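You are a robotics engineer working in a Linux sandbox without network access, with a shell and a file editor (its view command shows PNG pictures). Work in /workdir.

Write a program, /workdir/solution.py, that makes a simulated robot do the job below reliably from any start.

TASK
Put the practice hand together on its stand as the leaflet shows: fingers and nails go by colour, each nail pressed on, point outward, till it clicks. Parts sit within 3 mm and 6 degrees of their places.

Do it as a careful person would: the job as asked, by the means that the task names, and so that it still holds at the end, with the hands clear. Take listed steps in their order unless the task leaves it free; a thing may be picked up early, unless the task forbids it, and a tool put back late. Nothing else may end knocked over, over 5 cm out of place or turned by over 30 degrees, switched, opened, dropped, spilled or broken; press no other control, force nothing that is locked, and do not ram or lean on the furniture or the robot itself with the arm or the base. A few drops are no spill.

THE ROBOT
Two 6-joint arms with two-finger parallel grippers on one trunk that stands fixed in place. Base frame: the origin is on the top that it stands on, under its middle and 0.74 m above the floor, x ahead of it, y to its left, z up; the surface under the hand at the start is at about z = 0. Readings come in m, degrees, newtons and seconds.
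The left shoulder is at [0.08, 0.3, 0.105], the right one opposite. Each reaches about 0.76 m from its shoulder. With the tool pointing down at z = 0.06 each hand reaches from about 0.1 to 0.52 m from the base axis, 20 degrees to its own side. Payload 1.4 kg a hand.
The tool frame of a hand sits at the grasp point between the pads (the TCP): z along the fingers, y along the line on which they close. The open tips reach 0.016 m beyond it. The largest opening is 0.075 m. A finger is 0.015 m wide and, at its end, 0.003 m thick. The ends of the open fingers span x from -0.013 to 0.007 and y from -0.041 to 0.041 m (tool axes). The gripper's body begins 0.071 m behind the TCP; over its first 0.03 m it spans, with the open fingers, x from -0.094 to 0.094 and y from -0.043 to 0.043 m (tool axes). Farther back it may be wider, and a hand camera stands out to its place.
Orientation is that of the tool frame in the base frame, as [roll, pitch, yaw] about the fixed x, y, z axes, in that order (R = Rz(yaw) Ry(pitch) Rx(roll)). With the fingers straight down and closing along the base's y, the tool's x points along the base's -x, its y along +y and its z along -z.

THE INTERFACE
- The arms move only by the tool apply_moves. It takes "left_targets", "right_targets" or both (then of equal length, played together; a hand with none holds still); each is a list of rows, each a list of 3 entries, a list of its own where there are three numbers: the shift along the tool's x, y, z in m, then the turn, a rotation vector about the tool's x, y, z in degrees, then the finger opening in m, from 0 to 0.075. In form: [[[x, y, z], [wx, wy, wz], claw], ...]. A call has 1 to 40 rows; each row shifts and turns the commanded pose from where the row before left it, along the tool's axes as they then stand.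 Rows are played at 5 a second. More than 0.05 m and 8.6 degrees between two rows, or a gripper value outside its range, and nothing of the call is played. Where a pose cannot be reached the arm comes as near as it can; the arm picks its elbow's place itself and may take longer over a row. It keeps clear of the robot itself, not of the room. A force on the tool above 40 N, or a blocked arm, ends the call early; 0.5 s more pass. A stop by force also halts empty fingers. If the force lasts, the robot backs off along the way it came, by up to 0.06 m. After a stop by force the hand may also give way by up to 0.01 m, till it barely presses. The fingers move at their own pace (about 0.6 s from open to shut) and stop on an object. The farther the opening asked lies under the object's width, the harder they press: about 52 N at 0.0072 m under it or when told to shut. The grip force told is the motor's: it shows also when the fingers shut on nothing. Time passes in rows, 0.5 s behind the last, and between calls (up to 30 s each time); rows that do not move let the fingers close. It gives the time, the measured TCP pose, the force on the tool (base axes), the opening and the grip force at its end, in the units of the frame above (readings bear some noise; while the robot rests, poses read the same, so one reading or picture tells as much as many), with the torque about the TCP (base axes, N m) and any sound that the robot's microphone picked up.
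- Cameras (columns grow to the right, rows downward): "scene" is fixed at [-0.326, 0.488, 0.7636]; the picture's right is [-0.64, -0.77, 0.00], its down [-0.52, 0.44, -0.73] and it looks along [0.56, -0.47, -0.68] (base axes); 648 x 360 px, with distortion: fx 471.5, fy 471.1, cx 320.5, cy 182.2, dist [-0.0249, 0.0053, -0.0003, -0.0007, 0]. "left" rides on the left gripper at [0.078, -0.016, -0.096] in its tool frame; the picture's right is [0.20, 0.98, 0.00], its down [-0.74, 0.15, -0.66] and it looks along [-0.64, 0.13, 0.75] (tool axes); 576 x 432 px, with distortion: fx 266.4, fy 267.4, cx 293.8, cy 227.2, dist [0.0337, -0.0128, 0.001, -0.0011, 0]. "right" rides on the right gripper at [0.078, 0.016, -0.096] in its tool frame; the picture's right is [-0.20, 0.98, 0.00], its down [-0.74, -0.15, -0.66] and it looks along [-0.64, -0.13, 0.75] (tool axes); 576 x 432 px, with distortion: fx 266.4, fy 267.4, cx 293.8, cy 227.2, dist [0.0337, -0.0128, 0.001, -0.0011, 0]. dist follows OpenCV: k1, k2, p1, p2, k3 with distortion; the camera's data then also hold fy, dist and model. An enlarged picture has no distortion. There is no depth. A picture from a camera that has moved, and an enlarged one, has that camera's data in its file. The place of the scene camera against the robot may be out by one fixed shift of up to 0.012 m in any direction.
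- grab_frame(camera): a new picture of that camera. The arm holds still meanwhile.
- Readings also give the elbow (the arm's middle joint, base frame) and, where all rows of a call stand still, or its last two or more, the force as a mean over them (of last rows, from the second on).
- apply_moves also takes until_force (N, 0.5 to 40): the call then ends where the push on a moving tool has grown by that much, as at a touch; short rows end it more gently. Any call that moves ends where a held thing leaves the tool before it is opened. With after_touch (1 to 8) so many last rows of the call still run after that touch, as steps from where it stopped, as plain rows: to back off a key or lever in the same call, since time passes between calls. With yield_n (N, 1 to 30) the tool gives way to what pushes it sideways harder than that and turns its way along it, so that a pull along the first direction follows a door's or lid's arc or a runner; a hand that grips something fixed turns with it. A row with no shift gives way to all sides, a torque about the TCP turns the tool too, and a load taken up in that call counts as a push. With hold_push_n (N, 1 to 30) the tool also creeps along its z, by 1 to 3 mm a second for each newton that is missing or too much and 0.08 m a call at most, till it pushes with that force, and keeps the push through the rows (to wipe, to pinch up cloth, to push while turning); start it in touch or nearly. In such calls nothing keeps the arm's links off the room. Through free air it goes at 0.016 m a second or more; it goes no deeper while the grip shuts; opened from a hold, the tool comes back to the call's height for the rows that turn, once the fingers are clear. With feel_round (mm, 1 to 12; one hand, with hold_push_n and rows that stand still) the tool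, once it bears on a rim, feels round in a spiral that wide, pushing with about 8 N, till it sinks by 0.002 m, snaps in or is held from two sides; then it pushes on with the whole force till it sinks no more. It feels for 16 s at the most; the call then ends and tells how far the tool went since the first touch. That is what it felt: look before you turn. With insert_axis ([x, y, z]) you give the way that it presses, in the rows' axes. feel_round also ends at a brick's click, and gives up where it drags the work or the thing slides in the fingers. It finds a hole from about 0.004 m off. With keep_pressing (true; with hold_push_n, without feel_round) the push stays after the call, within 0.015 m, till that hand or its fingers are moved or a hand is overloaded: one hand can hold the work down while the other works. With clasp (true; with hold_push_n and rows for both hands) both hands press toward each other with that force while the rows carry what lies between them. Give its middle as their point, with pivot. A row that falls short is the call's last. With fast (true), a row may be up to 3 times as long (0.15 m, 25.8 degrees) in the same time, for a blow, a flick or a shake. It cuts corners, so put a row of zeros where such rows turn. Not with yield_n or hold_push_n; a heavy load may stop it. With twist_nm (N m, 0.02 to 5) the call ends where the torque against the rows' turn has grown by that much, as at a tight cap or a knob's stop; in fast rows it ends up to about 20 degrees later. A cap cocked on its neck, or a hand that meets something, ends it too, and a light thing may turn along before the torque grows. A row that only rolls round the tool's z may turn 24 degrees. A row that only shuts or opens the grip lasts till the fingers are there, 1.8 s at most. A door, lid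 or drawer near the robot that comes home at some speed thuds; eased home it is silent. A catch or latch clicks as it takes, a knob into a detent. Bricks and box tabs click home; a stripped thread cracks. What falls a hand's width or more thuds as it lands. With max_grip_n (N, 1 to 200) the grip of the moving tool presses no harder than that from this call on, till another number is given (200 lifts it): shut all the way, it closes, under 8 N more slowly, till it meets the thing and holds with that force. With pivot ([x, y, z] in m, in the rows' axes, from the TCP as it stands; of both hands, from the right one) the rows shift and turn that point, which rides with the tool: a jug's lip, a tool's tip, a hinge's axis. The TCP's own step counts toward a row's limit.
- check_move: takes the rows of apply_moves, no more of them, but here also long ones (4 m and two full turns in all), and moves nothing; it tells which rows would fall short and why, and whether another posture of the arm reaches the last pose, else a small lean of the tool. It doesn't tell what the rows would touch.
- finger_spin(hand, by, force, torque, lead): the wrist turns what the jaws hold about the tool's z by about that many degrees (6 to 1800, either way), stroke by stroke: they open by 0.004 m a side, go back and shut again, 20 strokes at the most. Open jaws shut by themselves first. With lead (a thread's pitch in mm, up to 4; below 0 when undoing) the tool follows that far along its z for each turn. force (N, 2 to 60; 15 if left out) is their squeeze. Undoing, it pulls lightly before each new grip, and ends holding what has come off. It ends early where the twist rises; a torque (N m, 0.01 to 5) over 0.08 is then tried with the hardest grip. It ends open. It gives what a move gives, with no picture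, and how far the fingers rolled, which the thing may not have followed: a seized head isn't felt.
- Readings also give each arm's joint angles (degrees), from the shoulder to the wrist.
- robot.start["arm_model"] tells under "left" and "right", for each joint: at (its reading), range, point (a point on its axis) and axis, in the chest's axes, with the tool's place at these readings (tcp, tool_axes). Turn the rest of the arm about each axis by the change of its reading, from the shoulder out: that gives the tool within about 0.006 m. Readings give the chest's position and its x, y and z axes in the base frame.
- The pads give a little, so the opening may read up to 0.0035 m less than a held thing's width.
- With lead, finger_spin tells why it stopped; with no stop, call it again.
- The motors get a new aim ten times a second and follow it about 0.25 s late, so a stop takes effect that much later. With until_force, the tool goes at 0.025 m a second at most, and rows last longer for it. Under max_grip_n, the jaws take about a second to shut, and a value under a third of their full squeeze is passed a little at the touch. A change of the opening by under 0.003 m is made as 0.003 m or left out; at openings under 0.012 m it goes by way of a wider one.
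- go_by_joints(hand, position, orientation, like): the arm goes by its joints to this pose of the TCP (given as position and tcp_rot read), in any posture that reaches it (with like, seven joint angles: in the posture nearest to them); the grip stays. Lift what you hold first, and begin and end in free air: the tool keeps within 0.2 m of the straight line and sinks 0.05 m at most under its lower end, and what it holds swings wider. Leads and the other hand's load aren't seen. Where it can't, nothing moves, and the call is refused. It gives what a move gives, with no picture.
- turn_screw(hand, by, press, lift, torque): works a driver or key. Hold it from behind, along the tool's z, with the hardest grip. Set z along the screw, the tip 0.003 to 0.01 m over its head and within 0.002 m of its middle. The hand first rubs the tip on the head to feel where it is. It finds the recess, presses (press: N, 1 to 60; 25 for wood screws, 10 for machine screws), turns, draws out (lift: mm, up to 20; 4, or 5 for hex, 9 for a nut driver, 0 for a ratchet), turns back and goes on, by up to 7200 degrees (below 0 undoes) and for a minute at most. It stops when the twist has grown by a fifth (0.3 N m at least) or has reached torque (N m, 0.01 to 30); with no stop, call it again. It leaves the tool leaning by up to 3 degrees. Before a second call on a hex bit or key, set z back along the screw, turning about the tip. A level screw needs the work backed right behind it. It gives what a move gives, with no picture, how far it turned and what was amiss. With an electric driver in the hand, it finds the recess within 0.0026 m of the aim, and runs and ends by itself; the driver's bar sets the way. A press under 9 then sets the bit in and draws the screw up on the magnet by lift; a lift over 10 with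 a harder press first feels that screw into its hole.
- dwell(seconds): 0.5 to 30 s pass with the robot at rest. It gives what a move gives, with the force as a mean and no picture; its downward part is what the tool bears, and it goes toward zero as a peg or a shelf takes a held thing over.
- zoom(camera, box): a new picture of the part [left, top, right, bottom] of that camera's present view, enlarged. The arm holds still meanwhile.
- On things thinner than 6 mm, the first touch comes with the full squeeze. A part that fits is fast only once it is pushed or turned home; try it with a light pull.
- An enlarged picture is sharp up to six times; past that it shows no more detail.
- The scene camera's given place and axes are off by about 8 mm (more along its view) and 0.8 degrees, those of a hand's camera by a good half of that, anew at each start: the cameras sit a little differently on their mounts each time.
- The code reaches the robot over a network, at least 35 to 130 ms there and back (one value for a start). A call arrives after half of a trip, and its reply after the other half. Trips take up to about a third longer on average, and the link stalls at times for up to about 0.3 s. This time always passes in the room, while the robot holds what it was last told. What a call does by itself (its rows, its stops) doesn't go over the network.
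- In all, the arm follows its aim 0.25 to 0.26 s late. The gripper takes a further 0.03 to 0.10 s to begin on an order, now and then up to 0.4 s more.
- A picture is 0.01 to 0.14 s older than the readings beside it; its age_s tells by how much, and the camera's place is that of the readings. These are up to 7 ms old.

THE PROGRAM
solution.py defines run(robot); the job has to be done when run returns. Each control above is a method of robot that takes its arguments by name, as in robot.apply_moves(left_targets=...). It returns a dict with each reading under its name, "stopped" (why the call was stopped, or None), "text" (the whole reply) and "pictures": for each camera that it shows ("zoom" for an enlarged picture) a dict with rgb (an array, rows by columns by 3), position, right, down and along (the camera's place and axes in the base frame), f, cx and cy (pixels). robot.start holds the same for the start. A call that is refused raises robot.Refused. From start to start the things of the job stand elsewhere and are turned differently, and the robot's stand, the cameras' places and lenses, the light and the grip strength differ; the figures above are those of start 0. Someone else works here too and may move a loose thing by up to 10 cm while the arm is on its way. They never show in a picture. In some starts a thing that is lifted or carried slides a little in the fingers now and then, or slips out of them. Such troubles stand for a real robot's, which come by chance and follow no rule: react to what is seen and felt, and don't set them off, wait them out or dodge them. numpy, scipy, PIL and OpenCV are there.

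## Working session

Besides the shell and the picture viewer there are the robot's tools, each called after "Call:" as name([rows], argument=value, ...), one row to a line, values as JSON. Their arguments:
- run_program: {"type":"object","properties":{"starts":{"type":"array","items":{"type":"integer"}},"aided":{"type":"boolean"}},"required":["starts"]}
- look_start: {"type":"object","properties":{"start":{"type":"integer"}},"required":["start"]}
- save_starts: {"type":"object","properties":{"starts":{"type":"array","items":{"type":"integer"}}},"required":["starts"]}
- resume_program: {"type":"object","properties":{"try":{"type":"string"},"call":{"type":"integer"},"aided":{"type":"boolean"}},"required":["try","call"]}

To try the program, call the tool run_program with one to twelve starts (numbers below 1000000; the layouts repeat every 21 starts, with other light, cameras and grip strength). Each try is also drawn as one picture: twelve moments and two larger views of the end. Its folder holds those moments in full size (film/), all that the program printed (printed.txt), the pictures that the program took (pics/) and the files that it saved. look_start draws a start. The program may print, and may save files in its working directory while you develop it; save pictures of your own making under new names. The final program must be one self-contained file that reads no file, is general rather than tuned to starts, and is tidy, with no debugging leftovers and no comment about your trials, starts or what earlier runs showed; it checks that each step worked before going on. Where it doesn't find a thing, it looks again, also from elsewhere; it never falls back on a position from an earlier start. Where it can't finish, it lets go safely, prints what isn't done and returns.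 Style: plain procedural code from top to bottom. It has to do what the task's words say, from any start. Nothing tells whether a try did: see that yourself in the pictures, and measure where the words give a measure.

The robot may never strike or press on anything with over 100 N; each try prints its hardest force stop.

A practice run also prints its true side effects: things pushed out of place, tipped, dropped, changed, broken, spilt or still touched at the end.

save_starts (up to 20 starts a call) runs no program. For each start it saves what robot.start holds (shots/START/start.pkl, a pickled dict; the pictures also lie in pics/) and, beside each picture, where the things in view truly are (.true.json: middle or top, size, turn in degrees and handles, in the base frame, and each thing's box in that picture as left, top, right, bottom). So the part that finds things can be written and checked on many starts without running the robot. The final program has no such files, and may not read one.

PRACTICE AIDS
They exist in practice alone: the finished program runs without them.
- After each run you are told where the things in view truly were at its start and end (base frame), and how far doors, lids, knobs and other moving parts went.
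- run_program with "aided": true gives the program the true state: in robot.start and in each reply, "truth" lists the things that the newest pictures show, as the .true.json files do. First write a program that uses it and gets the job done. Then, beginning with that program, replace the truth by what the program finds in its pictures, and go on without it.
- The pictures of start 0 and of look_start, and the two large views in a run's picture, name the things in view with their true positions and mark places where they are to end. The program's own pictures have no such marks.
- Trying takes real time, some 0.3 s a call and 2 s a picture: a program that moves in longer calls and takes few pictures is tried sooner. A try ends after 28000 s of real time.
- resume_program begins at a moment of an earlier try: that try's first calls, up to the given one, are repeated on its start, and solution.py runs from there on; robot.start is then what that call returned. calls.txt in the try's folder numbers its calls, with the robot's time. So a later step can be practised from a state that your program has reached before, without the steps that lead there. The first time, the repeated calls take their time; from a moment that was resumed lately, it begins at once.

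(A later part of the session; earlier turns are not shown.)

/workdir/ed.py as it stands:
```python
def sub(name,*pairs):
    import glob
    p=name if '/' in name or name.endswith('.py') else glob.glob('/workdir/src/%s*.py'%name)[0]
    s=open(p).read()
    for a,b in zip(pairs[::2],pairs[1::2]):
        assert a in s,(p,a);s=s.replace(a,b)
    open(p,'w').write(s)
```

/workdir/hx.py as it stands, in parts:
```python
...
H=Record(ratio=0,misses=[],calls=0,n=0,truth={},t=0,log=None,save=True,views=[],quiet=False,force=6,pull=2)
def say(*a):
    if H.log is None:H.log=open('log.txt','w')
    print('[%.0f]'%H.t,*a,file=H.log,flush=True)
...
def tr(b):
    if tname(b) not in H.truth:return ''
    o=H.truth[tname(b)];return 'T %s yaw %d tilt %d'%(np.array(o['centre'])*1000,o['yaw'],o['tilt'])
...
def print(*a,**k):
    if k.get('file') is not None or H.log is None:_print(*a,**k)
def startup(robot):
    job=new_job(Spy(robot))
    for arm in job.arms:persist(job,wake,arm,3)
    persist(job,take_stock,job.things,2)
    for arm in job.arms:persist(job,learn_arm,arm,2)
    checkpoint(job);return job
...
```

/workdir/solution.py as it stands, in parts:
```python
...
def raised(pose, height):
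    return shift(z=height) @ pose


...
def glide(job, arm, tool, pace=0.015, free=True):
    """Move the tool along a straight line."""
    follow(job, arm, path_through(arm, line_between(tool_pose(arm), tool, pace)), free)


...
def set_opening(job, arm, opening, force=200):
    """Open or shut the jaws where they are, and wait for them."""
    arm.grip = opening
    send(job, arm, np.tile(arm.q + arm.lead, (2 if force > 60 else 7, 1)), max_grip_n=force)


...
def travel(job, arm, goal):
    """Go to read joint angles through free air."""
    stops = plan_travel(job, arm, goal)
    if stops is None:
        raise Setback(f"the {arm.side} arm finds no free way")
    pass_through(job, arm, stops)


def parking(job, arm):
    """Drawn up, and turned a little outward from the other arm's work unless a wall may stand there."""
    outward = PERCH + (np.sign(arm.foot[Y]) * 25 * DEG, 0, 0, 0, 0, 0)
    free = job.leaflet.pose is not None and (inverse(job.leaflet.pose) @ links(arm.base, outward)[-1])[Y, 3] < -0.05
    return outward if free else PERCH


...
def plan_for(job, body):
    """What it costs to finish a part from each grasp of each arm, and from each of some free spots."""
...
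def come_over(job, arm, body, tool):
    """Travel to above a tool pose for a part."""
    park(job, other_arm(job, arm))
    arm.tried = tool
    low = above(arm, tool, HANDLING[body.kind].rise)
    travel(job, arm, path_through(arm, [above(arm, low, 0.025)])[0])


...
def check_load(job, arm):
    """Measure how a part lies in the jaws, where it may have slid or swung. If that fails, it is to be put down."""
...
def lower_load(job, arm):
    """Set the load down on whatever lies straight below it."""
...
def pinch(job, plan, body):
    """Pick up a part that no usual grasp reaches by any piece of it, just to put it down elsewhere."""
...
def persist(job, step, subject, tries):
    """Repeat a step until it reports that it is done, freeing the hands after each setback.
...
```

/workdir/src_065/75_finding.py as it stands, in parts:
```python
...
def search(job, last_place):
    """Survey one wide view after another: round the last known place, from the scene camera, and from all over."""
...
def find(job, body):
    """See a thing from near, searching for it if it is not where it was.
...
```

```bash
cd /workdir && cat src/80_planning.py && sed -n 1,222p src/20_shapes.py | grep -n -i -A22 "def nail_shape\|^NAIL\|^JAW\|def jaw_points" | head -150
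```

```text
# ---------------------------------------------------------------- choosing grasps
# Few grasps reach both where a part lies and its seat. Where none does, the part is put down on a
# free spot and taken anew, by either hand. Costs count in such steps.

STANDOFF = 0.06
PAD = np.array([1.1, 0, 9.5]) * MM
# By kind: the part's width, its weight and the jaws' squeeze in N; how far it is lifted, how high it
# hovers before it is seated, how far it may then be rolled, the point of it that goes in first,
# and how closely its seat holds it.
HANDLING = {
    "palm": Record(width=0.046, weight=1.4, squeeze=30, rise=0.03, hover=0.0235, roll=6 * DEG, key=(0, 0, 0),
                   fit=certainty(0.6, 0.6, 0.15, 0.15, 0.15, 1)),
    "finger": Record(width=0.017, weight=0.1, squeeze=30, rise=0.03, hover=0.025, roll=16 * DEG, key=(0, 0, 0),
                     fit=certainty(0.7, 0.7, 0.15, 0.3, 0.5, np.inf)),
    "nail": Record(width=0.015, weight=0.0, squeeze=50, rise=0.024, hover=0.0093, roll=2.5 * DEG,
                   key=(0, TAB_MIDDLE * MM, -TAB_DEPTH * MM), fit=certainty(0.5, 0.7, 2, 3, 3, 4))}


def opening_for(width):
    return 1.28 * width + 7 * MM


def jaw_poses(turns, tilts, leans, width):
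    """Tool poses round a thing of some width at the origin, with the jaws' lowest corner level with it.

    A tilt is about the closing line and lifts the camera; a lean is across it and lifts one jaw.
    """
    depth = 6 * MM * (np.cos(tilts) + np.abs(np.sin(tilts)))
    height = np.abs(np.sin(leans)) * width / 2
    return shift(z=height) @ spin(Z, turns) @ spin(X, leans) @ shift(z=depth) @ DOWN @ spin(Y, tilts) @ shift(*-PAD)


def grasps_of(body):
    """Tool poses in a part's frame that take it across its width, and what each costs for its lean."""
    if body.kind == "palm":
        places, most_tilt, most_lean = (-45, -54, -62), 36, 0
    elif body.kind == "finger":
        places, most_tilt, most_lean = (0.55 * SLOT_PLACES[body.colour] + 3,), 36, 32
    else:
        places, most_tilt, most_lean = (-2.5,), 54, 24
    places, turns, tilts, leans = combinations(places, (-90, 90), np.arange(-most_tilt, most_tilt + 1, 9),
                                               np.arange(-most_lean, most_lean + 1, 8))
    floors = np.minimum(0.8 - 0.2 * np.abs(leans), -0.4) - np.abs(tilts) / 60 if body.kind == "nail" else 2.5
    tools = shift(0, places * MM, floors * MM) @ jaw_poses(turns * DEG, tilts * DEG, leans * DEG, HANDLING[body.kind].width)
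    gripper = carry(tools, np.vstack([jaw_points(HANDLING[body.kind].width + 5 * MM), GRIPPER_POINTS]))
    fits = (gap_to_solids(body.shape.solids, gripper) > 0).all(-1) | (body.kind != "palm")
    costs = (0.4 * np.abs(leans / 8) ** 3 if body.kind == "nail" else (leans / 20) ** 2) + np.abs(places - places[0]) / 60
    return Record(tools=tools[fits], costs=costs[fits])


def setbacks_near(arm, tools):
    """How many setbacks an arm has had in the present step at about these tool poses."""
    differences = [tools - failure for failure in arm.failures]
    return sum(np.exp(-(length(each[..., :3, 3]) / 0.03) ** 2 - (each[..., :3, :3] ** 2).sum((-2, -1)) / 0.2)
               for each in differences)


def strain(room, arm, body, tools, reserve=0.0, shut=False):
    """What it costs an arm to work on a part at tool poses: endless where it is out of reach or blocked.

    It costs more near poses at which the arm has had a setback.
    """
    flat, handling = tools.reshape(-1, 4, 4), HANDLING[body.kind]
    q = readings_for(arm, np.stack([flat, raised(flat, handling.rise)]))
    spare = joint_room(q).min(0) + reserve
    gaps, opening = np.full((2, len(flat)), -1.0), arm.gape if arm.load is body else opening_for(handling.width)
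    for index in np.array_split(np.flatnonzero(spare > 0), len(flat) // 4000 + 1):
        gaps[:, index] = clearance(room, arm, q[0, index], 0.0 if shut else opening) + reserve / DEG * MM
    costs = np.exp(-np.abs(spare) / (3 * DEG)) + 0.5 * np.exp(-np.abs(gaps[0]) / (1.5 * MM)) + (gaps[1] < 0)
    costs += 0.3 * ((np.arcsin(flat[:, Z, X]) - 8 * DEG) / (40 * DEG)) ** 4
    setbacks = setbacks_near(arm, flat)
    costs += setbacks * np.maximum(setbacks, 1)
    return np.where(gaps[0] > 0, costs, np.inf).reshape(tools.shape[:-2])


def seat_of(body):
    return place_of(body.parent) @ body.seat


def seats_for(body):
    """The seat on the parent, also rolled a little either way, and what each roll costs."""
    handling, shares = HANDLING[body.kind], np.linspace(-1, 1, 5)
    key = shift(*handling.key)
    return body.seat @ key @ spin(Y, shares * handling.roll) @ inverse(key), 1.2 * shares ** 2


def seat_costs(room, arm, body, grasps, reserve=0.0):
    """What it costs an arm to seat a part that it holds by any of some grasps (seats x grasps).

    The camera should see the palm's or the finger's seat. How a nail lies in the jaws shows only from low down,
    and best from behind it.
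    """
    seats, costs = seats_for(body)
    tools = (place_of(body.parent) @ seats)[:, None] @ grasps
    tilts, leans = np.arcsin(grasps[:, Z, X]), np.arcsin(grasps[:, Z, Y])
    in_front = grasps[:, Y, X] > 0
    if body.kind == "nail":
        too_high = np.maximum(tilts / DEG - np.where(in_front, -9, 4), 0) / 9
        blind = np.where(in_front, 0.2 + 3 * too_high ** 2, 0.6 * too_high ** 2)
        awkward = (tilts / (32 * DEG)) ** 2 + (leans / (18 * DEG)) ** 4
    else:
        blind = 0.4 * (in_front != (body.kind == "palm"))
        awkward = 0.3 * (((tilts - 5 * DEG) / (28 * DEG)) ** 2 + (leans / (20 * DEG)) ** 4)
    return costs[:, None] + blind + awkward + strain(room, arm, body, tools, reserve)


def family_of(job, body):
    """A body and all that sits on it."""
    return [body] + [each for part in job.things if part.parent is body and part.seated for each in family_of(job, part)]


def free_spots(job, room, body, count):
    """Poses in which a part could lie on bare table, well away from all else."""
    crowded = cv2.dilate((room.heights > 0).astype(np.uint8), disc(0.016 / FINE)[1])
    crowded |= cv2.distanceTransform(job.table.astype(np.uint8), cv2.DIST_L2, 5) * FINE < 0.05
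    crowded |= cv2.distanceTransform((room.heights < 0.04).astype(np.uint8), cv2.DIST_L2, 5) * FINE < 0.07
    places = map_points(FINE)[crowded == 0]
    reach = np.min([length(places - arm.foot) for arm in job.arms], 0)
    places = places[(reach > 0.18) & (reach < 0.55)]
    places = places[job.random.integers(len(places), size=6 * count)]
    spots = shift(*places.T) @ spin(Z, job.random.uniform(-np.pi, np.pi, len(places))) @ rests_of(body)[0]
    return spots[crowded[cells_of(carry(spots, body.shape.points), FINE)].max(-1) == 0][:count]


def plan_for(job, body):
    """What it costs to finish a part from each grasp of each arm, and from each of some free spots."""
    grasps, family = grasps_of(body), family_of(job, body)
    room, seat_room = survey_room(job, family), survey_room(job, family + [body.parent] * (body.kind == "nail"))
    spots = free_spots(job, room, body, 60000 // len(grasps.tools))[:600]
    held = np.array([seat_costs(seat_room, arm, body, grasps.tools).min(0) for arm in job.arms])
    at_spots = np.stack([strain(room, arm, body, spots[:, None] @ grasps.tools) for arm in job.arms], 1)
    for _ in range(3):
        lying = np.sort((at_spots + grasps.costs + held).reshape(len(spots), -1), 1)[:, :2].mean(1) + 1
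        held = np.minimum(held, (at_spots + lying[:, None, None]).min(0))
    return Record(room=room, seat_room=seat_room, grasps=grasps.tools, spots=spots, held=held + grasps.costs, lying=lying)


def ways_down(plan, body):
    """Poses in which a held part could be put down, as it usually lies or else rolled, and what each then costs."""
    rolls = np.arange(-174, 181, 6) if body.kind != "palm" else np.zeros(0)
    rests = np.vstack([rests_of(body)[:1], rolled(body, rolls)])
    poses = (plan.spots @ inverse(rests[0]))[:, None] @ rests
    costs = np.minimum(plan.lying, 50 * length(plan.spots[:, :3, 3]))[:, None] + np.r_[0, 1.5 + np.abs(rolls) / 5]
    return poses.reshape(-1, 4, 4), costs.ravel()


def cheapest(job, costs, grasps):
    """The arm and the grasp with the least cost."""
    which, grasp = np.unravel_index(costs.argmin(), costs.shape)
    if not np.isfinite(costs[which, grasp]):
        raise Setback("neither arm can reach")
    return job.arms[which], grasps[grasp]
30:NAIL_TOP = 6.3
31-TAB_MIDDLE = -3.5
32-TAB_DEPTH = 5.8
33-TAB_WIDTH = 3
34-# The leaflet's panels: the middle of each, and its half sides.
35-PANELS = np.array([[(-134.3, 191.3), (41.6, -8.4), (13.1, 38.8)], [(-0.4, 188.1), (39, -7.7), (12.4, 36.4)],
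36-                   [(133.7, 191), (42.3, -8.3), (12.8, 39.1)], [(-134.4, 58.8), (41.9, -8.3), (12.9, 38.9)],
37-                   [(-0.3, 71.1), (47.8, -9.2), (15.2, 45.3)], [(134, 64.5), (44.4, 0), (0, 52.3)]])
38-
39-
40-def mark(corners, sort, count, noise=0.1, keep=None):
41-    return Record(corners=np.asarray(corners, float) * MM, sort=sort, tone=unit(np.array(TONES[sort], float)),
42-                  count=count, noise=noise * MM, keep=keep)
43-
44-
45-def border(half_x, half_y, z, shares=(-0.85, -0.3, 0.3, 0.85)):
46-    """Points along the sides of a level rectangle."""
47-    shares = np.array(shares)
48-    return np.vstack([box(half_x * shares, (-half_y, half_y), (z,)), box((-half_x, half_x), half_y * shares, (z,))])
49-
50-
51-def shape(solids, marks, probes=()):
52-    parts = [np.asarray(part, float) * MM for part in solids]
--
172:def nail_shape(colour):
173-    tab = box((-TAB_WIDTH / 2, TAB_WIDTH / 2), (TAB_MIDDLE - 4.2, TAB_MIDDLE + 4.2), (-TAB_DEPTH, 2))
174-    return shape([nail_shell(9, 7), tab], [mark(nail_shell(19, 13), colour, 72, 0.12)],
175-                 [(colour, 1, np.vstack([ring(0, 0, 3, 1, 10) * (size, 2.1 * size, 1) for size in (2.5, 5)])),
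176-                  (colour, -1, np.vstack([ring(0, 0, 3, 1, 12) * (size, size + 6.5, 1) for size in (11, 16)]))])
177-
178-
179-def seat_on_stand():
180-    return shift(PIN_MIDDLE[X] * MM, PIN_MIDDLE[Y] * MM, PLATE_TOP * MM)
181-
182-
183-def seat_on_palm(colour):
184-    x, y, angle = SOCKETS[colour]
185-    return shift(x * MM, y * MM) @ spin(Z, angle * DEG)
186-
187-
188-def seat_on_finger(colour):
189-    return shift(0, (SLOT_PLACES[colour] - TAB_MIDDLE) * MM, BED_TOP * MM)
190-
191-
192-# A jaw's outline in the tool frame, as x, distance from its inner face, and z: down the outer
193-# edge on the camera's side, round the tip, and back up the slanted edge.
194:JAW_OUTLINE = np.array([(7.77, 15.38, -34), (7.48, 10.52, -22), (7.24, 7.13, -13.25), (6.93, 5.52, -3),
195-                        (7.07, 2.33, 13.96), (6, 0, 14.47), (-5.2, -0.19, 13.74), (-26.9, 0.54, -11),
196-                        (-48.35, 2.11, -35)])
197:JAW_SLICES = ((14.3, -5, 2.3), (-3, -20, 5.5), (-13, -29, 7.2), (-34, -48, 15.4), (-71, -80, 24))
198:JAW_FRONT = 7.2
199-TIP = np.array([0, 0, 15.5]) * MM
200-WIDE_OPEN = 0.075
201-HOUSING = box((-94, 6), (-43, 43), (-130, -71))
202-GRIPPER_POINTS = np.vstack([box(np.linspace(-94, 6, 7), np.linspace(-45, 45, 7), (-71,)),
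203-                            box((-94, -69, -44, -19, 6), (-45, -22, 0, 22, 45), (-105,)),
204-                            box((30, 55), (-20, 0, 20), (-110,)), box((68, 91), (-34, -17, 0, 17, 34), (-82,)),
205-                            box((108,), (-34, -17, 0, 17, 34), (-101, -115)), box((112,), (-17, 17), (-140,))]) * MM
206-
207-
208-def jaw_solids(opening):
209-    """The gripper's housing, and each jaw as a stack of wedges."""
210-    return [solid(HOUSING)] + [solid([(x, side * (opening / 2 / MM + y), z) for z, back, thick in pair
211-                                      for x in (back, JAW_FRONT) for y in (0, thick)])
212-                               for side in (-1, 1) for pair in zip(JAW_SLICES, JAW_SLICES[1:])]
213-
214-
215:def jaw_points(opening):
216-    """Points round both jaws, closest together at their ends."""
217-    depths, backs, thicknesses = np.array(JAW_SLICES[::-1], float).T
218-    levels = ((TIP[Z] / MM, 4), (11.5, 2), (7, 3), (2, 2), (-4, 3), (-12, 2), (-22, 3), (-34, 2), (-52, 3))
219-    jaw = np.array([(x, y, z) for z, count in levels for x in np.linspace(np.interp(z, depths, backs), JAW_FRONT, count)
220-                    for y in (0, np.interp(z, depths, thicknesses))]) * MM + np.multiply.outer(opening, [(0, 0.5, 0)])
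221-    return np.concatenate([jaw, jaw * (1, -1, 1)], -2)
222-
```

```bash
cd /workdir && cat > q37.py <<'E'
import glob,re,numpy as np
from scipy.spatial.transform import Rotation as R
rows=[]
for f in sorted(glob.glob('runs/0[4-7]*/log.txt')):
    L=open(f,errors='ignore').read().split('\n');cur=None;name=''
    for l in L:
        m=re.search(r'advance (\w+ ?\w*) \[.*T \[(.*?)\] yaw (-?\d+) tilt (\d+)',l)
        if m:
            if cur and cur.get('down'):cur['after']=np.array(m[2].split(),float);rows.append(cur)
            cur=None;name=m[1];pos=np.array(m[2].split(),float);tilt=int(m[4])
        m=re.search(r'pinch (\w+) merit (\S+) opening (\d+) \[(.*?)\] \[\[(.*?)\]',l)
        if m and 'nail' in name:cur=dict(f=f[5:-8],t=l.split(']')[0][1:],merit=float(m[2]),open=int(m[3]),e=np.array(m[4].split(),float),pad=np.array(m[5].split(),float),pos=pos,tilt=tilt,res='')
        if cur:
            if '] down' in l:cur['down']=1
            if '] shut' in l and not cur['res']:cur['res']='shut %.1f'%float(l.split()[2])
            if '] lifted' in l:cur['res']+=' OK'
            if 'SETBACK' in l and 'OK' not in cur['res']:cur['res']+=' '+l.split('SETBACK')[1][:30]
out=[]
for r in rows:
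    y=R.from_euler('ZXY',r['e'][3:],degrees=True).as_matrix()[:,1];k=np.abs(y).argmax()
    out.append(('xyz'[k],round(np.degrees(np.arccos(abs(y[k])))),r['open'],r['merit'],r['tilt'],r['res'],'' if 'OK' in r['res'] else 'moved %d'%np.linalg.norm(r['after']-r['pos']),r['f'],r['t']))
import collections
c=collections.Counter((o[0],o[1]//8*8,o[2]<20,'OK' in o[5]) for o in out)
for k in sorted(c):print(k,c[k])
for o in sorted(out):
    if 'OK' not in o[5] and not o[7].startswith('069_start550'):print(*o)
E
python3 q37.py; grep -n -A16 "^def set_opening" src/60_moving.py
```

```text
('x', 0, False, False) 1
('x', 0, False, True) 12
('x', 8, False, False) 1
('x', 8, False, True) 3
('x', 24, False, False) 1
('x', 32, False, True) 1
('y', 0, False, False) 1
('y', 0, False, True) 128
('y', 8, False, True) 10
('y', 16, False, False) 1
('y', 16, False, True) 3
('y', 24, False, False) 1
('y', 24, False, True) 2
x 7 22 0.1 42 shut 0.3  the jaws missed the yellow na moved 15 049_start492 1318
x 14 27 0.4 170   the jaws stand on the purple  moved 0 041_start25 6112
x 28 30 -0.8 24   the right arm stopped short moved 64 070_start563 562
y 1 37 0.8 170   the jaws stand on the yellow  moved 0 049_start492 2063
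y 17 43 0.3 42 shut 0.0  the jaws missed the red nail moved 63 041_start25 4649
y 24 41 -0.4 170 shut 4.2  the yellow nail slipped out o moved 20 052_start490 1624
219:def set_opening(job, arm, opening, force=200):
220-    """Open or shut the jaws where they are, and wait for them."""
221-    arm.grip = opening
222-    send(job, arm, np.tile(arm.q + arm.lead, (2 if force > 60 else 7, 1)), max_grip_n=force)
```

```bash
cd /workdir && cat src/60_moving.py src/30_arm.py
```

```text
# ---------------------------------------------------------------- moving
# The joints are springs with dry friction: each comes to rest a little short of its aim. How much
# is learnt as the arm moves, and a push is made by leading the aims farther beyond the joints.

def read_pose(reply, side):
    turn = Rotation.from_euler("xyz", reply[side + "_tcp_rot"], degrees=True)
    return frame(turn.as_matrix(), reply[side + "_position"])


def read_joints(arm, tool):
    """Joint angles from a read tool pose. The angles that are told settle what the pose leaves vague."""
    q, (swing, lean, _, elbow, wrist, neck, roll) = joints_for(arm.base, tool), arm.angles
    mirror = -np.sign(arm.foot[Y])
    told = np.array([mirror * swing, lean, elbow, wrist, mirror * (neck - 90), mirror * roll]) * DEG
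    slopes = step_between(tool, links(arm.base, q + 1e-6 * np.eye(6))[-1]) / 1e-6 * DEG / spread(1, 1, 1, 0.4, 0.4, 0.4)
    return q + np.linalg.solve(slopes @ slopes.T + np.eye(6), told - q)


def note_reading(job, arm, reply, on_the_way=()):
    arm.angles, arm.opening = reply[arm.side + "_joint angles"], max(reply[arm.side + "_opening"], 0.0)
    reached = read_joints(arm, read_pose(reply, arm.side))
    note_joints(job, arm, np.array([q for q in on_the_way if abs(q[0] - reached[0]) > DEG] + [reached]))


def rows_for(arm, aims):
    """Rows that lead from the present aim through joint aims, split where they would be too long."""
    corners = np.vstack([arm.aim, aims])
    tools = links(arm.base, corners)[-1]
    steps = step_between(tools[:-1], tools[1:])
    counts = np.maximum(length(steps[:, :3]) / 0.042, length(steps[:, 3:]) / (7.5 * DEG)).astype(int) + 1
    between = [np.linspace(start, end, count + 1)[1:] for start, end, count in zip(corners, aims, counts)]
    tools = links(arm.base, np.vstack([arm.aim] + between))[-1]
    steps = step_between(np.eye(4), inverse(tools[:-1]) @ tools[1:])
    return [[step[:3].tolist(), (step[3:] / DEG).tolist(), float(arm.grip)] for step in steps]


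def listen(job, reply):
    """Note the time of a reply, and whether the part at hand was heard to click."""
    job.time = reply.get("t", job.time)
    job.part.clicked |= any(sound in str(reply.get("heard", "")) for sound in ("snap", "click"))
    return reply


def renew_aim(job, arm):
    """Rows are steps from the robot's aim, so give it an aim that is known, right where the arm is."""
    aim, arm.adrift = arm.q + USUAL_LEAD, False
    tool = links(arm.base, aim)[-1]
    try:
        reply = job.robot.go_by_joints(
            hand=arm.side, position=tool[:3, 3].tolist(), like=list(arm.angles),
            orientation=Rotation.from_matrix(tool[:3, :3]).as_euler("xyz", degrees=True).tolist())
    except job.robot.Refused as refusal:
        say('REFUSED', refusal)
        return
    arm.aim, arm.lead = aim, USUAL_LEAD
    note_reading(job, arm, reply)
    say('renewed', arm.side, ((arm.aim - arm.q) / DEG).round(2).tolist())


def send(job, arm, aims, **options):
    """Play joint aims in one call, and see that it ran to its end with the load still in the jaws."""
    reply = listen(job, job.robot.apply_moves(**{arm.side + "_targets": rows_for(arm, aims)}, **options))
    stopped, fell_short = reply["stopped"], "out of reach" in reply["text"]
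    note_reading(job, arm, reply, [] if stopped or fell_short else aims[:-1])
    arm.aim = arm.q if stopped else aims[-1]
    for each in job.arms:
        each.adrift |= bool(stopped)
    if fell_short and not stopped:
        renew_aim(job, arm)
    if arm.load is not None and ("left the tool" in str(stopped) or arm.opening < arm.width / 2 - 2 * MM):
        body = arm.load
        detach(job, arm, np.zeros(6))
        raise Setback(f"the {body.name} slipped out of the jaws")
    if stopped or fell_short:
        raise Setback(f"the {arm.side} arm stopped short")


def band_of(arm, q):
    """How far friction holds each joint from its aim. The shoulder's grows as the arm stretches out."""
    reach = length((links(arm.base, q)[2][..., :3, 3] - arm.foot)[..., :2])
    return arm.band * np.maximum(reach[..., None] / 0.32, 0.5) ** np.array([0, 1, 0, 0, 0, 0])


def lead_of(arm, q):
    """How far the aims have to lead the joints, with the weight of the load."""
    if arm.load is None:
        return arm.lead
    return arm.lead + HANDLING[arm.load.kind].weight * point_slopes(arm, arm.load.pose[:3, 3], q)[Z] / STIFFNESS


def learn_friction(arm, turned, ways):
    """Fit the band in which friction holds each joint to where the joint has come to rest."""
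    ways = np.where(ways != 0, ways, np.sign(turned) * (np.abs(turned) > 0.1 * DEG))
    lag, band = arm.aim - arm.q - lead_of(arm, arm.q), band_of(arm, arm.q)
    beyond = lag - np.where(ways != 0, ways * band, np.clip(lag, -band, band))
    gain = 0.6 if np.abs(turned).max() < 10 * DEG else 0.3
    arm.lead = np.clip(arm.lead + np.where(ways != 0, gain, 1) * np.clip(beyond, -0.6 * DEG, 0.6 * DEG), -2 * DEG, 2 * DEG)
    arm.band = np.clip(arm.band + 0.15 * ways * beyond * (gain > 0.5), 0.7 * FRICTION_BAND, 1.5 * FRICTION_BAND)


def follow(job, arm, path, free=True):
    """Move through read joint angles, a row for each."""
    aims, ways, before, start = [], np.zeros(6), arm.q, arm.q
    for q in path:
        moving = np.abs(q - before) > 0.02 * DEG
        ways, before = np.where(moving, np.sign(q - before), ways), np.where(moving, q, before)
        aims.append(q + lead_of(arm, q) + ways * band_of(arm, q))
    for first in range(0, len(aims), 30):
        send(job, arm, aims[first:first + 30])
    if free:
        miss = step_between(*links(arm.base, np.array([path[-1], arm.q]))[-1])
        H.misses.append(np.r_[np.abs(arm.q - start).max(), miss, arm.lead, arm.band, start, path[-1], arm.aim, arm.q, H.t])
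        if length(miss[:3]) > 0.02 or length(miss[3:]) > 4 * DEG:
            say('DESYNC', arm.side, mmdeg(miss), 'at', arm.q / DEG)
            renew_aim(job, arm)
            raise Setback(f"the {arm.side} arm was held up")
        learn_friction(arm, arm.q - start, ways)


def line_between(start, end, pace):
    """Poses along a straight line from after its start to its end, at most pace metres apart."""
    step = step_between(start, end)
    count = int(max(1, np.ceil(length(step[:3]) / pace), np.ceil(length(step[3:]) / (5 * DEG))))
    return nudged(start, np.linspace(0, 1, count + 1)[1:, None] * step)


def path_through(arm, tools):
    path = readings_for(arm, np.array(tools))
    if joint_room(path).min() < -JOINT_RESERVE:
        raise Setback(f"the {arm.side} arm cannot reach")
    return path


def glide(job, arm, tool, pace=0.015, free=True):
    """Move the tool along a straight line."""
    follow(job, arm, path_through(arm, line_between(tool_pose(arm), tool, pace)), free)


def sweep(arm, start, end):
    """Joint angles on the way from start to end, eased at both ends and close enough together to be rows."""
    tools = links(arm.base, np.linspace(start, end, 21))[-1]
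    steps = step_between(tools[:-1], tools[1:])
    count = int(20 * max(length(steps[:, :3]).max() / 0.03, length(steps[:, 3:]).max() / (6 * DEG))) + 1
    shares = np.r_[0.4, np.arange(1, count), count - 0.4, count] / count
    return start + shares[:, None] * (end - start)


def point_slopes(arm, spot, q=None):
    """How a spot of the tool moves with each joint (3 x 6), where the arm is or at joint angles q."""
    q = arm.q if q is None else q
    places = carry(links(arm.base, q + np.vstack([np.zeros(6), 1e-6 * np.eye(6)]))[-1], [spot])[:, 0]
    return (places[1:] - places[0]).T / 1e-6


def spot_at(arm, spot):
    return carry(tool_pose(arm), [spot])[0]


def home_in(job, arm, spot, target, tolerance, drop=0.0):
    """Bring a spot of the tool to where the shoulder alone would lower it by drop onto a target.

    The wrist and the shoulder are moved first, since they take the finest steps. A miss that lasts is an obstacle.
    """
    lead, miss = arm.lead, np.zeros(3)
    for attempt in range(8):
        slopes, before = point_slopes(arm, spot), miss
        miss = target - spot_at(arm, spot) + drop * slopes[:, 1] / slopes[Z, 1]
        if attempt > 2 and length(miss) > 5 * MM and (attempt > 5 or before @ unit(miss) > 3 * MM):
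            arm.lead = lead
            say('INWAY', miss * 1000, 'at', euler(tool_pose(arm)), 'q', arm.q / DEG, 'aim', (arm.aim - arm.q) / DEG)
            raise Setback(f"something is in the way of the {arm.side} hand")
        say(' home', attempt, miss * 1000, (arm.aim - arm.q) / DEG) if length(miss) > 3 * MM else None
        shares = (slopes * (0.005, 0.3, 0.005, 1, 1, 0)).T
        turns = shares @ np.linalg.solve(slopes @ shares, miss)
        shifts = np.abs(turns) * length(slopes.T) / tolerance / (1, 6 if drop else 1, 1, 1, 1, 1)
        if shifts.max() < 1:
            return
        follow(job, arm, [arm.q + np.clip(turns, -2 * DEG, 2 * DEG) * (shifts > 0.7)])


def sink(job, arm, depth):
    """Lower the tool by the shoulder alone, which leaves the wrist as it was set. What it meets stops it gently."""
    level, downward = spot_at(arm, TIP)[Z] - depth, -np.eye(6)[1] / point_slopes(arm, TIP)[Z, 1]
    follow(job, arm, np.linspace(arm.q, arm.q + depth * downward, 5)[1:], free=False)
    for _ in range(2):
        short = spot_at(arm, TIP)[Z] - level
        if short > 0.7 * MM:
            send(job, arm, [arm.aim + min(short, 4 * MM) * downward] * 2)


def push(job, arm, tools, spot, force):
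    """Lead the tool through poses while a spot of it pushes with a force in N, given in the base's axes."""
    send(job, arm, path_through(arm, tools) + arm.lead + force @ point_slopes(arm, spot) / STIFFNESS)


def press(job, arm, spot, forces, way=0.012):
    """Push straight down with growing forces until the part clicks, then ease off.

    It also ends where the spot skids aside, or sinks beyond the way it has to go, by more than the arm's give
    makes it seem to.
    """
    start = tool_pose(arm)

    def bear(force):
        push(job, arm, [raised(start, spot_at(arm, spot)[Z] - carry(start, [spot])[0, Z])] * 2, spot, -force * UP)
        return spot_at(arm, spot) - carry(start, [spot])[0]

    for force in forces:
        moved = bear(force)
        say(' force', force, moved * 1000)
        if -moved[Z] > way + 0.27 * force * MM or length(moved[:2]) > (3.5 + 0.3 * force) * MM or job.part.clicked:
            break
    bear(0.4 * force)
    bear(0)


def set_opening(job, arm, opening, force=200):
    """Open or shut the jaws where they are, and wait for them."""
    arm.grip = opening
    send(job, arm, np.tile(arm.q + arm.lead, (2 if force > 60 else 7, 1)), max_grip_n=force)

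# ---------------------------------------------------------------- arm model

UPPER_ARM = 0.264
FOREARM = (0.245, 0.06)
WRIST = 0.074
SHOULDER_OUT = 0.02
SHOULDER_HEIGHT = 0.105
FLANGE = spin(Y, np.pi / 2) @ shift(0.044, 0, 0.1663)
JOINT_LOW = np.array([-140, -22, 29, -84, -82, -114]) * DEG
JOINT_HIGH = np.array([140, 105, 142, 84, 82, 114]) * DEG
JOINT_RESERVE = 3 * DEG
LOOKOUT = np.array([0, -10, 70, 80, 0, 0]) * DEG
PERCH = np.array([0, -10, 48, 80, 0, 0]) * DEG
DOWN = spin(Y, np.pi)
LINK_RADIUS = 0.05
STIFFNESS = np.array([80, 80, 80, 10, 10, 10])
MASSES = (1.47, 0.98, 0.47, 0.40, 0.5)
# By joint: its give per N m of load, the play that the load takes up, the play that it trails by,
# how far its aim usually leads it, the band round that in which friction holds it, and the spread
# of its fixed and of its passing error.
GIVE = np.array([0, 0.05, 0, 0.37, 0.38, 0]) * DEG
LOADED_PLAY = np.array([0, 0, 0, 0.1, 0.12, 0]) * DEG
TRAILING_PLAY = np.array([0.17, 0.03, 0.02, 0.02, 0.05, 0.03]) * DEG
USUAL_LEAD = np.array([0, -0.1, -0.3, 0.2, 0, 0]) * DEG
FRICTION_BAND = np.array([0.2, 0.55, 0.35, 0.3, 0.37, 0.29]) * DEG
BIAS_SPREAD = np.array([0.7, 0.8, 0.9, 2.5, 1.8, 2.5]) * DEG
SLACK_SPREAD = np.array([0.06, 0.04, 0.05, 0.1, 0.1, 0.2]) * DEG
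USUAL_FOOTING = np.array([0, 0, -1.2 * MM, 0, -0.74 * DEG, 0])
FOOTING_SPREAD = np.array([15 * MM, 2.5 * MM, 3 * MM, 0.4 * DEG, 0.45 * DEG, 0.8 * DEG])
MOST_FOOTING_TURN = 8.2 * DEG


def links(base, q):
    """The frames of shoulder, elbow, wrist, neck and tool at joint angles q (... x 6)."""
    q = np.moveaxis(np.asarray(q), -1, 0)
    shoulder = base @ spin(Z, q[0]) @ shift(SHOULDER_OUT) @ spin(Y, q[1])
    elbow = shoulder @ shift(z=UPPER_ARM) @ spin(Y, q[2] - np.pi / 2)
    wrist = elbow @ shift(FOREARM[0], 0, FOREARM[1]) @ spin(Y, q[3])
    neck = wrist @ shift(WRIST) @ spin(Z, -q[4])
    return shoulder, elbow, wrist, neck, neck @ spin(X, q[5]) @ FLANGE


def joints_for(base, tool):
    """Joint angles that put the tool at a pose, or at each of many; NaN where it is too far."""
    neck = inverse(base) @ tool @ inverse(FLANGE)
    out = neck[..., :3, 3]
    swing = np.arctan2(out[..., Y], out[..., X])
    axes = spin(Z, -swing) @ neck
    pitch = np.arctan2(-axes[..., 2, 0], axes[..., 0, 0])
    pitch = np.where(pitch < -np.pi / 2, pitch + 2 * np.pi, pitch)
    radius = length(out[..., :2]) - SHOULDER_OUT - WRIST * np.cos(pitch)
    height = out[..., Z] + WRIST * np.sin(pitch)
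    forearm = np.hypot(*FOREARM)
    cosine = (radius ** 2 + height ** 2 - UPPER_ARM ** 2 - forearm ** 2) / (2 * UPPER_ARM * forearm)
    bend = np.where(np.abs(cosine) < 1, np.arccos(np.clip(cosine, -1, 1)), np.nan)
    lean = np.arctan2(radius, height) - np.arctan2(forearm * np.sin(bend), UPPER_ARM + forearm * np.cos(bend))
    elbow = bend + np.arctan2(FOREARM[1], FOREARM[0])
    return np.stack([swing, lean, elbow, pitch + np.pi / 2 - lean - elbow,
                     np.arcsin(np.clip(-axes[..., 1, 0], -1, 1)),
                     np.arctan2(-axes[..., 1, 2], axes[..., 1, 1])], -1)


def joint_room(q):
    """How far the tightest joint is from its limit; below zero beyond it."""
    return np.nan_to_num(np.minimum(q - JOINT_LOW, JOINT_HIGH - q).min(-1), nan=-1.0)


def droop(base, q):
    """How far each joint gives under the arm's own weight."""
    shoulder, elbow, wrist, neck, tool = links(base, q)
    places = [pose[..., :3, 3] for pose in (shoulder, elbow, wrist, neck)]
    middles = [(places[0] + places[1]) / 2, (places[1] + places[2]) / 2, 0.2 * places[2] + 0.8 * places[3],
               places[3] + 0.01 * tool[..., :3, Z], places[3] + 0.08 * tool[..., :3, Z]]
    axes = [shoulder[..., :3, Y]] * 3 + [-neck[..., :3, Z]]
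    torques = np.zeros(np.shape(q))
    for joint, (place, axis) in enumerate(zip(places, axes)):
        lever = sum(mass * (middle - place) for mass, middle in zip(MASSES[joint:], middles[joint:]))
        torques[..., joint + 1] = (np.cross(lever, (0, 0, -9.81)) * axis).sum(-1)
    return GIVE * torques + LOADED_PLAY * np.tanh(torques / 0.05)


def joint_errors(arm, errors):
    """True minus read joint angles. An arm's errors are six biases, six slacks and a nudge of its base."""
    return errors[..., :6] + errors[..., 6:12] + TRAILING_PLAY * arm.play


def footing_turns(arm, q, errors):
    """The joint turns that move the tool as the nudge of the base would. Near full stretch they fall short of it."""
    frames = np.stack(np.broadcast_arrays(arm.base, *links(arm.base, q)[:4]), -3)[..., [0, 1, 2, 3, 4, 4], :3, :]
    axes = frames.swapaxes(-1, -2)[..., range(6), (Z, Y, Y, Y, Z, X), :] * np.array([1, 1, 1, 1, -1, 1])[:, None]
    screws = np.concatenate([np.cross(frames[..., 3] - arm.base[:3, 3], axes), axes], -1)
    turns = np.linalg.solve(screws.swapaxes(-1, -2), np.broadcast_to(errors[..., 12:], q.shape)[..., None])[..., 0]
    return turns / np.maximum(np.abs(turns).max(-1, keepdims=True) / MOST_FOOTING_TURN, 1)


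def true_links(arm, q, errors=None):
    """Where an arm's links truly are when its joints read q."""
    errors = arm.errors if errors is None else errors
    q = q + joint_errors(arm, errors)
    q = q + droop(arm.base, q)
    return links(arm.base, q + footing_turns(arm, q, errors))


def tool_pose(arm, errors=None):
    return true_links(arm, arm.q, errors)[-1]


def readings_for(arm, tool):
    """What the joints have to read for the tool truly to be at a pose."""
    truly = joints_for(arm.base, tool)
    q, near = truly.copy(), joint_room(truly) > -2.5 * MOST_FOOTING_TURN
    for _ in range(5):
        q[near] = truly[near] - footing_turns(arm, q[near], arm.errors)
    return q - droop(arm.base, q) - joint_errors(arm, arm.errors)
```

```bash
cd /workdir && cat sol_far.py | head -40; cat ed.py; grep -n "^def " src/7*.py
```

```text
import sys; sys.path.insert(0,'/workdir')
import hx,traceback
from hx import *
def vantage(job,arm,points,elbow):
    count, middle, room = 20000, points.mean(0), survey_room(job)
    turns, tilts, leans, across, up, away = job.random.uniform((-np.pi, -1.0, -0.9, -0.4, -0.6, 0.17), (np.pi, 0.7, 0.9, 0.4, -0.25, 0.27), (count, 6)).T
    axes = spin(Z, turns) @ DOWN @ spin(Y, tilts) @ spin(X, leans)
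    sights = unit(np.c_[across, up, np.ones(count)]) * away[:, None]
    tools = shift(*(middle - carry(axes @ arm.camera.pose, sights[:, None])[:, 0]).T) @ axes
    q = readings_for(arm, tools);usable = joint_room(q) > 0
    usable[usable] = travel_gaps(job, room, arm, q[usable])[1] > 0.04
    q,eyes=q[usable],(tools[usable] @ arm.camera.pose)[:, :3, 3]
    costs=np.abs(q[:,2]-elbow)/(3*DEG)+.5*effort(q-arm.q)+3*np.maximum(.65-unit(eyes-middle)[:,Z],0)*10+job.random.uniform(0,2,len(q))
    for k in np.argsort(costs)[:10]:
        if abs(q[k,2]-elbow)>8*DEG:continue
        stops = in_sight(job, eyes[k], middle + [(0, 0, 0.03)], [arm.jaws]).all() and plan_travel(job, arm, q[k])
        if stops:pass_through(job, arm, stops);return True
    return False
def run(robot):
  try:
    job=startup(robot);H.save=False;out=[]
    arm=max(job.arms,key=lambda a:abs(a.errors[12]));say('ARM',arm.side,arm.errors[12:15]*1000);park(job,other_arm(job,arm))
    bodies=[b for b in [job.palm]+job.fingers if b.pose is not None and tname(b) in H.truth]
    bodies=sorted(bodies,key=lambda b:-length(b.pose[:3,3]-arm.foot))
    for body in bodies:
        body.pose=tpose(body)
        for elbow in (90,75,66,60,54,48,43,38,34,30,36,45,57):
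            try:
                if not vantage(job,arm,corners_of(body),elbow*DEG):continue
            except Setback as s:say('SETBACK',s);continue
            view=view_of(job,arm.camera,corners_of(body),.03)
            expected=inverse(view.pose)@place_of(body);fit=None
            for sp in (spread(9,9,6,1.5,1.5,1.5),spread(3,3,6,2,2,2)):
                fit=fit_outline(job,view,body,fit.pose if fit else expected,np.diag(sp**2))
            if fit and fit.match>.75:
                H.obs.append(dict(side=arm.side,q=arm.q.copy(),play=arm.play,name=body.name,kind=body.kind,seen=fit.seen,info=tempered(fit),held=False,n=H.n,t=H.t,load=None,true=tpose(body),nominal=arm.camera.nominal,mount=arm.camera.pose.copy(),aim=arm.aim.copy(),told=arm.angles))
  except Exception:say('EXC',traceback.format_exc()[-1200:])
  dump()
def sub(name,*pairs):
    import glob
    p=name if '/' in name or name.endswith('.py') else glob.glob('/workdir/src/%s*.py'%name)[0]
    s=open(p).read()
    for a,b in zip(pairs[::2],pairs[1::2]):
        assert a in s,(p,a);s=s.replace(a,b)
    open(p,'w').write(s)
src/70_room.py:13:def cells_of(points, cell):
src/70_room.py:19:def map_points(cell):
src/70_room.py:25:def disc(radius):
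src/70_room.py:32:def height_map(job, ignored):
src/70_room.py:49:def survey_room(job, ignored=()):
src/70_room.py:68:def arm_balls(arm, q):
src/70_room.py:81:def clearance(room, arm, q, opening, cargo=None, wide=False):
src/70_room.py:97:def other_arm(job, arm):
src/70_room.py:101:def gap_to_arm(arm, q, balls):
src/70_room.py:106:def travel_gaps(job, room, arm, q):
src/70_room.py:114:def plan_travel(job, arm, goal):
src/70_room.py:149:def effort(turns):
src/70_room.py:153:def pass_through(job, arm, stops):
src/70_room.py:159:def travel(job, arm, goal):
src/70_room.py:167:def parking(job, arm):
src/70_room.py:174:def park(job, arm):
src/70_room.py:179:def take_vantage(job, arm, points, distance, used=(), steepness=50 * DEG):
src/74_spotting.py:11:def rays_of(view, pixels):
src/74_spotting.py:17:def on_level(eye, rays, heights):
src/74_spotting.py:22:def hidden_by_arms(job, view, step=8):
src/74_spotting.py:33:def balance_camera(view, pixels):
src/74_spotting.py:42:def signs_in(job, view):
src/74_spotting.py:58:def rub_out(view, signs, body, pose):
src/74_spotting.py:70:def likeness(view, signs, probes, poses):
src/74_spotting.py:78:def spot(job, view, signs, body, tilt=0.0):
src/74_spotting.py:101:def hull_map(points, margin):
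src/74_spotting.py:108:def map_table(job, view, signs):
src/74_spotting.py:118:def map_free_space(job, found=None):
src/75_finding.py:10:def rolled(body, rolls):
src/75_finding.py:16:def rests_of(body):
src/75_finding.py:23:def floors_under(job, point):
src/75_finding.py:33:def resting_poses(job, body, point, turn):
src/75_finding.py:42:def settle(job, body):
src/75_finding.py:55:def guesses_at(job, view, body, pose):
src/75_finding.py:67:def fit_views(job, views, body, pose, spreads):
src/75_finding.py:84:def best_of(guesses):
src/75_finding.py:92:def evidence_in(job, view, body, middle):
src/75_finding.py:104:def coverage(evidence, body, poses):
src/75_finding.py:118:def ray_to_nail(view, body):
src/75_finding.py:126:def fit_nail(job, views, body):
src/75_finding.py:147:def lodge(job, body):
src/75_finding.py:155:def merged(job, body):
src/75_finding.py:159:def merge_nail(job, nail, pose):
src/75_finding.py:165:def split_nail(job, nail):
src/75_finding.py:172:def adopt(job, view, body, guess, spreads):
src/75_finding.py:184:def glimpse(job, view, signs, body):
src/75_finding.py:201:def survey(job, view):
src/75_finding.py:218:def go_to_look(job, points, distance, used, steepness):
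src/75_finding.py:234:def sight_of(job, camera, body, pose, margin):
src/75_finding.py:246:def shows_all(view, points):
src/75_finding.py:250:def brightness_at(view, points):
src/75_finding.py:254:def pins_show(view, pose):
src/75_finding.py:261:def slot_shows(job, view, body, pose):
src/75_finding.py:272:def credible(job, view, body, pose):
src/75_finding.py:283:def examine(job, body):
src/75_finding.py:331:def identify(job, body):
src/75_finding.py:349:def look_round(job, camera, body):
src/75_finding.py:357:def search(job, last_place):
src/75_finding.py:378:def find(job, body):
```

```bash
cd /workdir && grep -n "\.seen" src/*.py | grep -v "fit.seen" | cut -c1-170; sed -n 201,217p src/75_finding.py
```

```text
src/40_filter.py:78:    body.seen = False
src/75_finding.py:152:    body.seen, body.seated, body.likeness = False, True, 1.0
src/75_finding.py:208:        sure = body.seen or body.likeness and body.kind != "nail"
src/75_finding.py:211:                body.seen, body.likeness = False, 0.0
src/75_finding.py:212:            if not body.seen and (not body.seated or body is job.palm):
src/75_finding.py:323:            body.seen, body.likeness, body.seated = True, 1.0, in_seat(body)
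src/75_finding.py:338:            elsewhere = nail.pose if nail.seen else None
src/75_finding.py:387:        body.seated, body.parent.seen = True, False
src/85_handling.py:42:        body.seen = False
src/85_handling.py:80:        body.seen = False
src/85_handling.py:142:        body.parent.seen = look_at(job, arm.camera, body.parent)
src/85_handling.py:143:    body.seen = look_at(job, arm.camera, body, least_match=0.75 if body.kind == "nail" else 0.55)
src/85_handling.py:144:    if body.seen:
src/85_handling.py:314:    body.seen = False
src/86_helping.py:170:    start, palm.seen, job.stand.seen = tool_pose(arm), False, False
src/95_run.py:12:            body.parent.seen &= body.seen and in_seat(body)
src/95_run.py:13:            merge_nail(job, body, inverse(body.parent.pose) @ body.pose if body.parent.seen else body.seat)
src/95_run.py:17:        if not each.seen and not each.hand and not merged(job, each):
src/95_run.py:26:        body.seated, body.seen, body.parent.seen = True, False, False
src/95_run.py:147:        body.seen = False
def survey(job, view):
    """Learn from the things that a wide view shows where they were expected, and look all over it for the others."""
    signs = signs_in(job, view)
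    map_table(job, view, signs)
    for body in job.things:
        if body.hand:
            continue
        sure = body.seen or body.likeness and body.kind != "nail"
        if not (sure and observe(job, view, body)):
            if body.pose is not None and likeness(view, signs, body.shape.probes[:1], body.pose) < -0.5:
                body.seen, body.likeness = False, 0.0
            if not body.seen and (not body.seated or body is job.palm):
                glimpse(job, view, signs, body)
        if body.pose is not None:
            rub_out(view, signs, body, body.pose)
```

```bash
cd /workdir && sed -n 328,398p src/75_finding.py && cp -r src src_070 && python3 - <<'E'
from ed import sub
sub('85','''    arm.gape = arm.grip
    set_opening(job, arm, 0.0, squeeze)
    say('shut', arm.opening * 1000, tr(body))
    if not least < arm.opening < most:
        body.seen = False
''','''    arm.gape, body.seen = arm.grip, False
    set_opening(job, arm, 0.0, squeeze)
    say('shut', arm.opening * 1000, tr(body))
    if not least < arm.opening < most:
''')
sub('86','''just to put it down elsewhere."""
    best = max''','''just to put it down elsewhere.

    Small parts are pinched gently: squeezed hard at a slant, they would shoot away.
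    """
    best = max''','50 if body.kind == "palm" else 25','50 if body.kind == "palm" else 6')
sub('60','''(2 if force > 60 else 7, 1)''','''(2 if force > 60 else 7 if force > 8 else 20, 1)''')
E
cat > sol_pinch.py <<'E'
import sys; sys.path.insert(0,'/workdir')
import hx,traceback
from hx import *
def once(job,body):
    job.part=body
    if not body.seen:find(job,body)
    say('advance', body.name, '[]', tr(body))
    plan=plan_for(job,body)
    pinch(job,plan,body)
    arm=body.hand
    H.count+=1
    if H.count%2==0:
        travel(job,arm,parking(job,arm));check_load(job,arm);say('carried',tr(body),arm.opening*1000)
        come_over(job,arm,body,arm.tried)
    glide(job,arm,raised(arm.tried,.004))
    lower_load(job,arm)
    return H.count>=4
def run(robot):
  try:
    job=startup(robot);H.count=0
    persist(job,once,job.nails[1],8)
  except Exception:say('EXC',traceback.format_exc()[-1200:])
E
cp sol_pinch.py solution.py
```

```text
    return False


def identify(job, body):
    """Examine a thing. A nail that was pressed without a click may be wedged in its finger, so try that first.

    It then stays merged with a finger that is out of its socket.
    """
    for nail in job.nails:
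        if nail.parent is body and nail.pressed and not nail.clicked and not nail.hand:
            elsewhere = nail.pose if nail.seen else None
            merge_nail(job, nail, raised(nail.seat, 2 * MM))
            if examine(job, body):
                if body.seated:
                    split_nail(job, nail)
                return True
            split_nail(job, nail)
            nail.pose, nail.seated, nail.likeness = elsewhere, False, float(elsewhere is not None)
    return examine(job, body)


def look_round(job, camera, body):
    """Look also at the things that lie close enough to a loose part to be in the jaws' way."""
    for other in job.things if body.parent and not body.seated else ():
        if other is not body and other.pose is not None and not other.hand:
            if gap_to_solids(other.shape.solids, carry(inverse(other.pose), corners_of(body))).min() < 0.02:
                look_at(job, camera, other)


def search(job, last_place):
    """Survey one wide view after another: round the last known place, from the scene camera, and from all over."""
    places, used = map_points(0.05).reshape(-1, 3), []
    reach = np.min([length(places - arm.foot) for arm in job.arms], 0)
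    places = places[(reach < 0.65) & (reach > 0.12) & (places[:, X] > 0.05)]
    promise = np.exp(-length(places - (places.mean(0) if last_place is None else last_place)) / 0.25)
    for turn in range(10):
        if turn % 5 == (last_place is not None):
            for arm in job.arms:
                park(job, arm)
            survey(job, wide_view(job, job.scene, 3))
        else:
            target = places[(promise * (job.table[cells_of(places, FINE)] + 0.1)).argmax()]
            promise *= 1 - 0.9 * np.exp(-(length(places - target) / 0.2) ** 2)
            camera = go_to_look(job, target[None], 0.33 if job.known[cells_of(target, FINE)] else 0.5, used, 65 * DEG)
            if camera is None:
                continue
            survey(job, wide_view(job, camera, 2))
        yield


def find(job, body):
    """See a thing from near, searching for it if it is not where it was.

    It may have been moved with what it sat on, and a finger may have come along with the nail in a hand.
    """
    seated = body.seated
    if body.likeness and identify(job, body) and body.seated >= seated:
        return
    if seated:
        body.seated, body.parent.seen = True, False
        find(job, body.parent)
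        if merged(job, body) or body.pose is not None and identify(job, body):
            return
    for arm in job.arms if body.kind == "finger" else ():
        clear_away(job, arm)
    body.likeness, body.seated = 0.0, False
    for _ in search(job, None if body.pose is None else body.pose[:3, 3]):
        if body.likeness and identify(job, body):
            return
        body.likeness = 0.0
    raise Setback(f"the {body.name} is nowhere to be seen")
```

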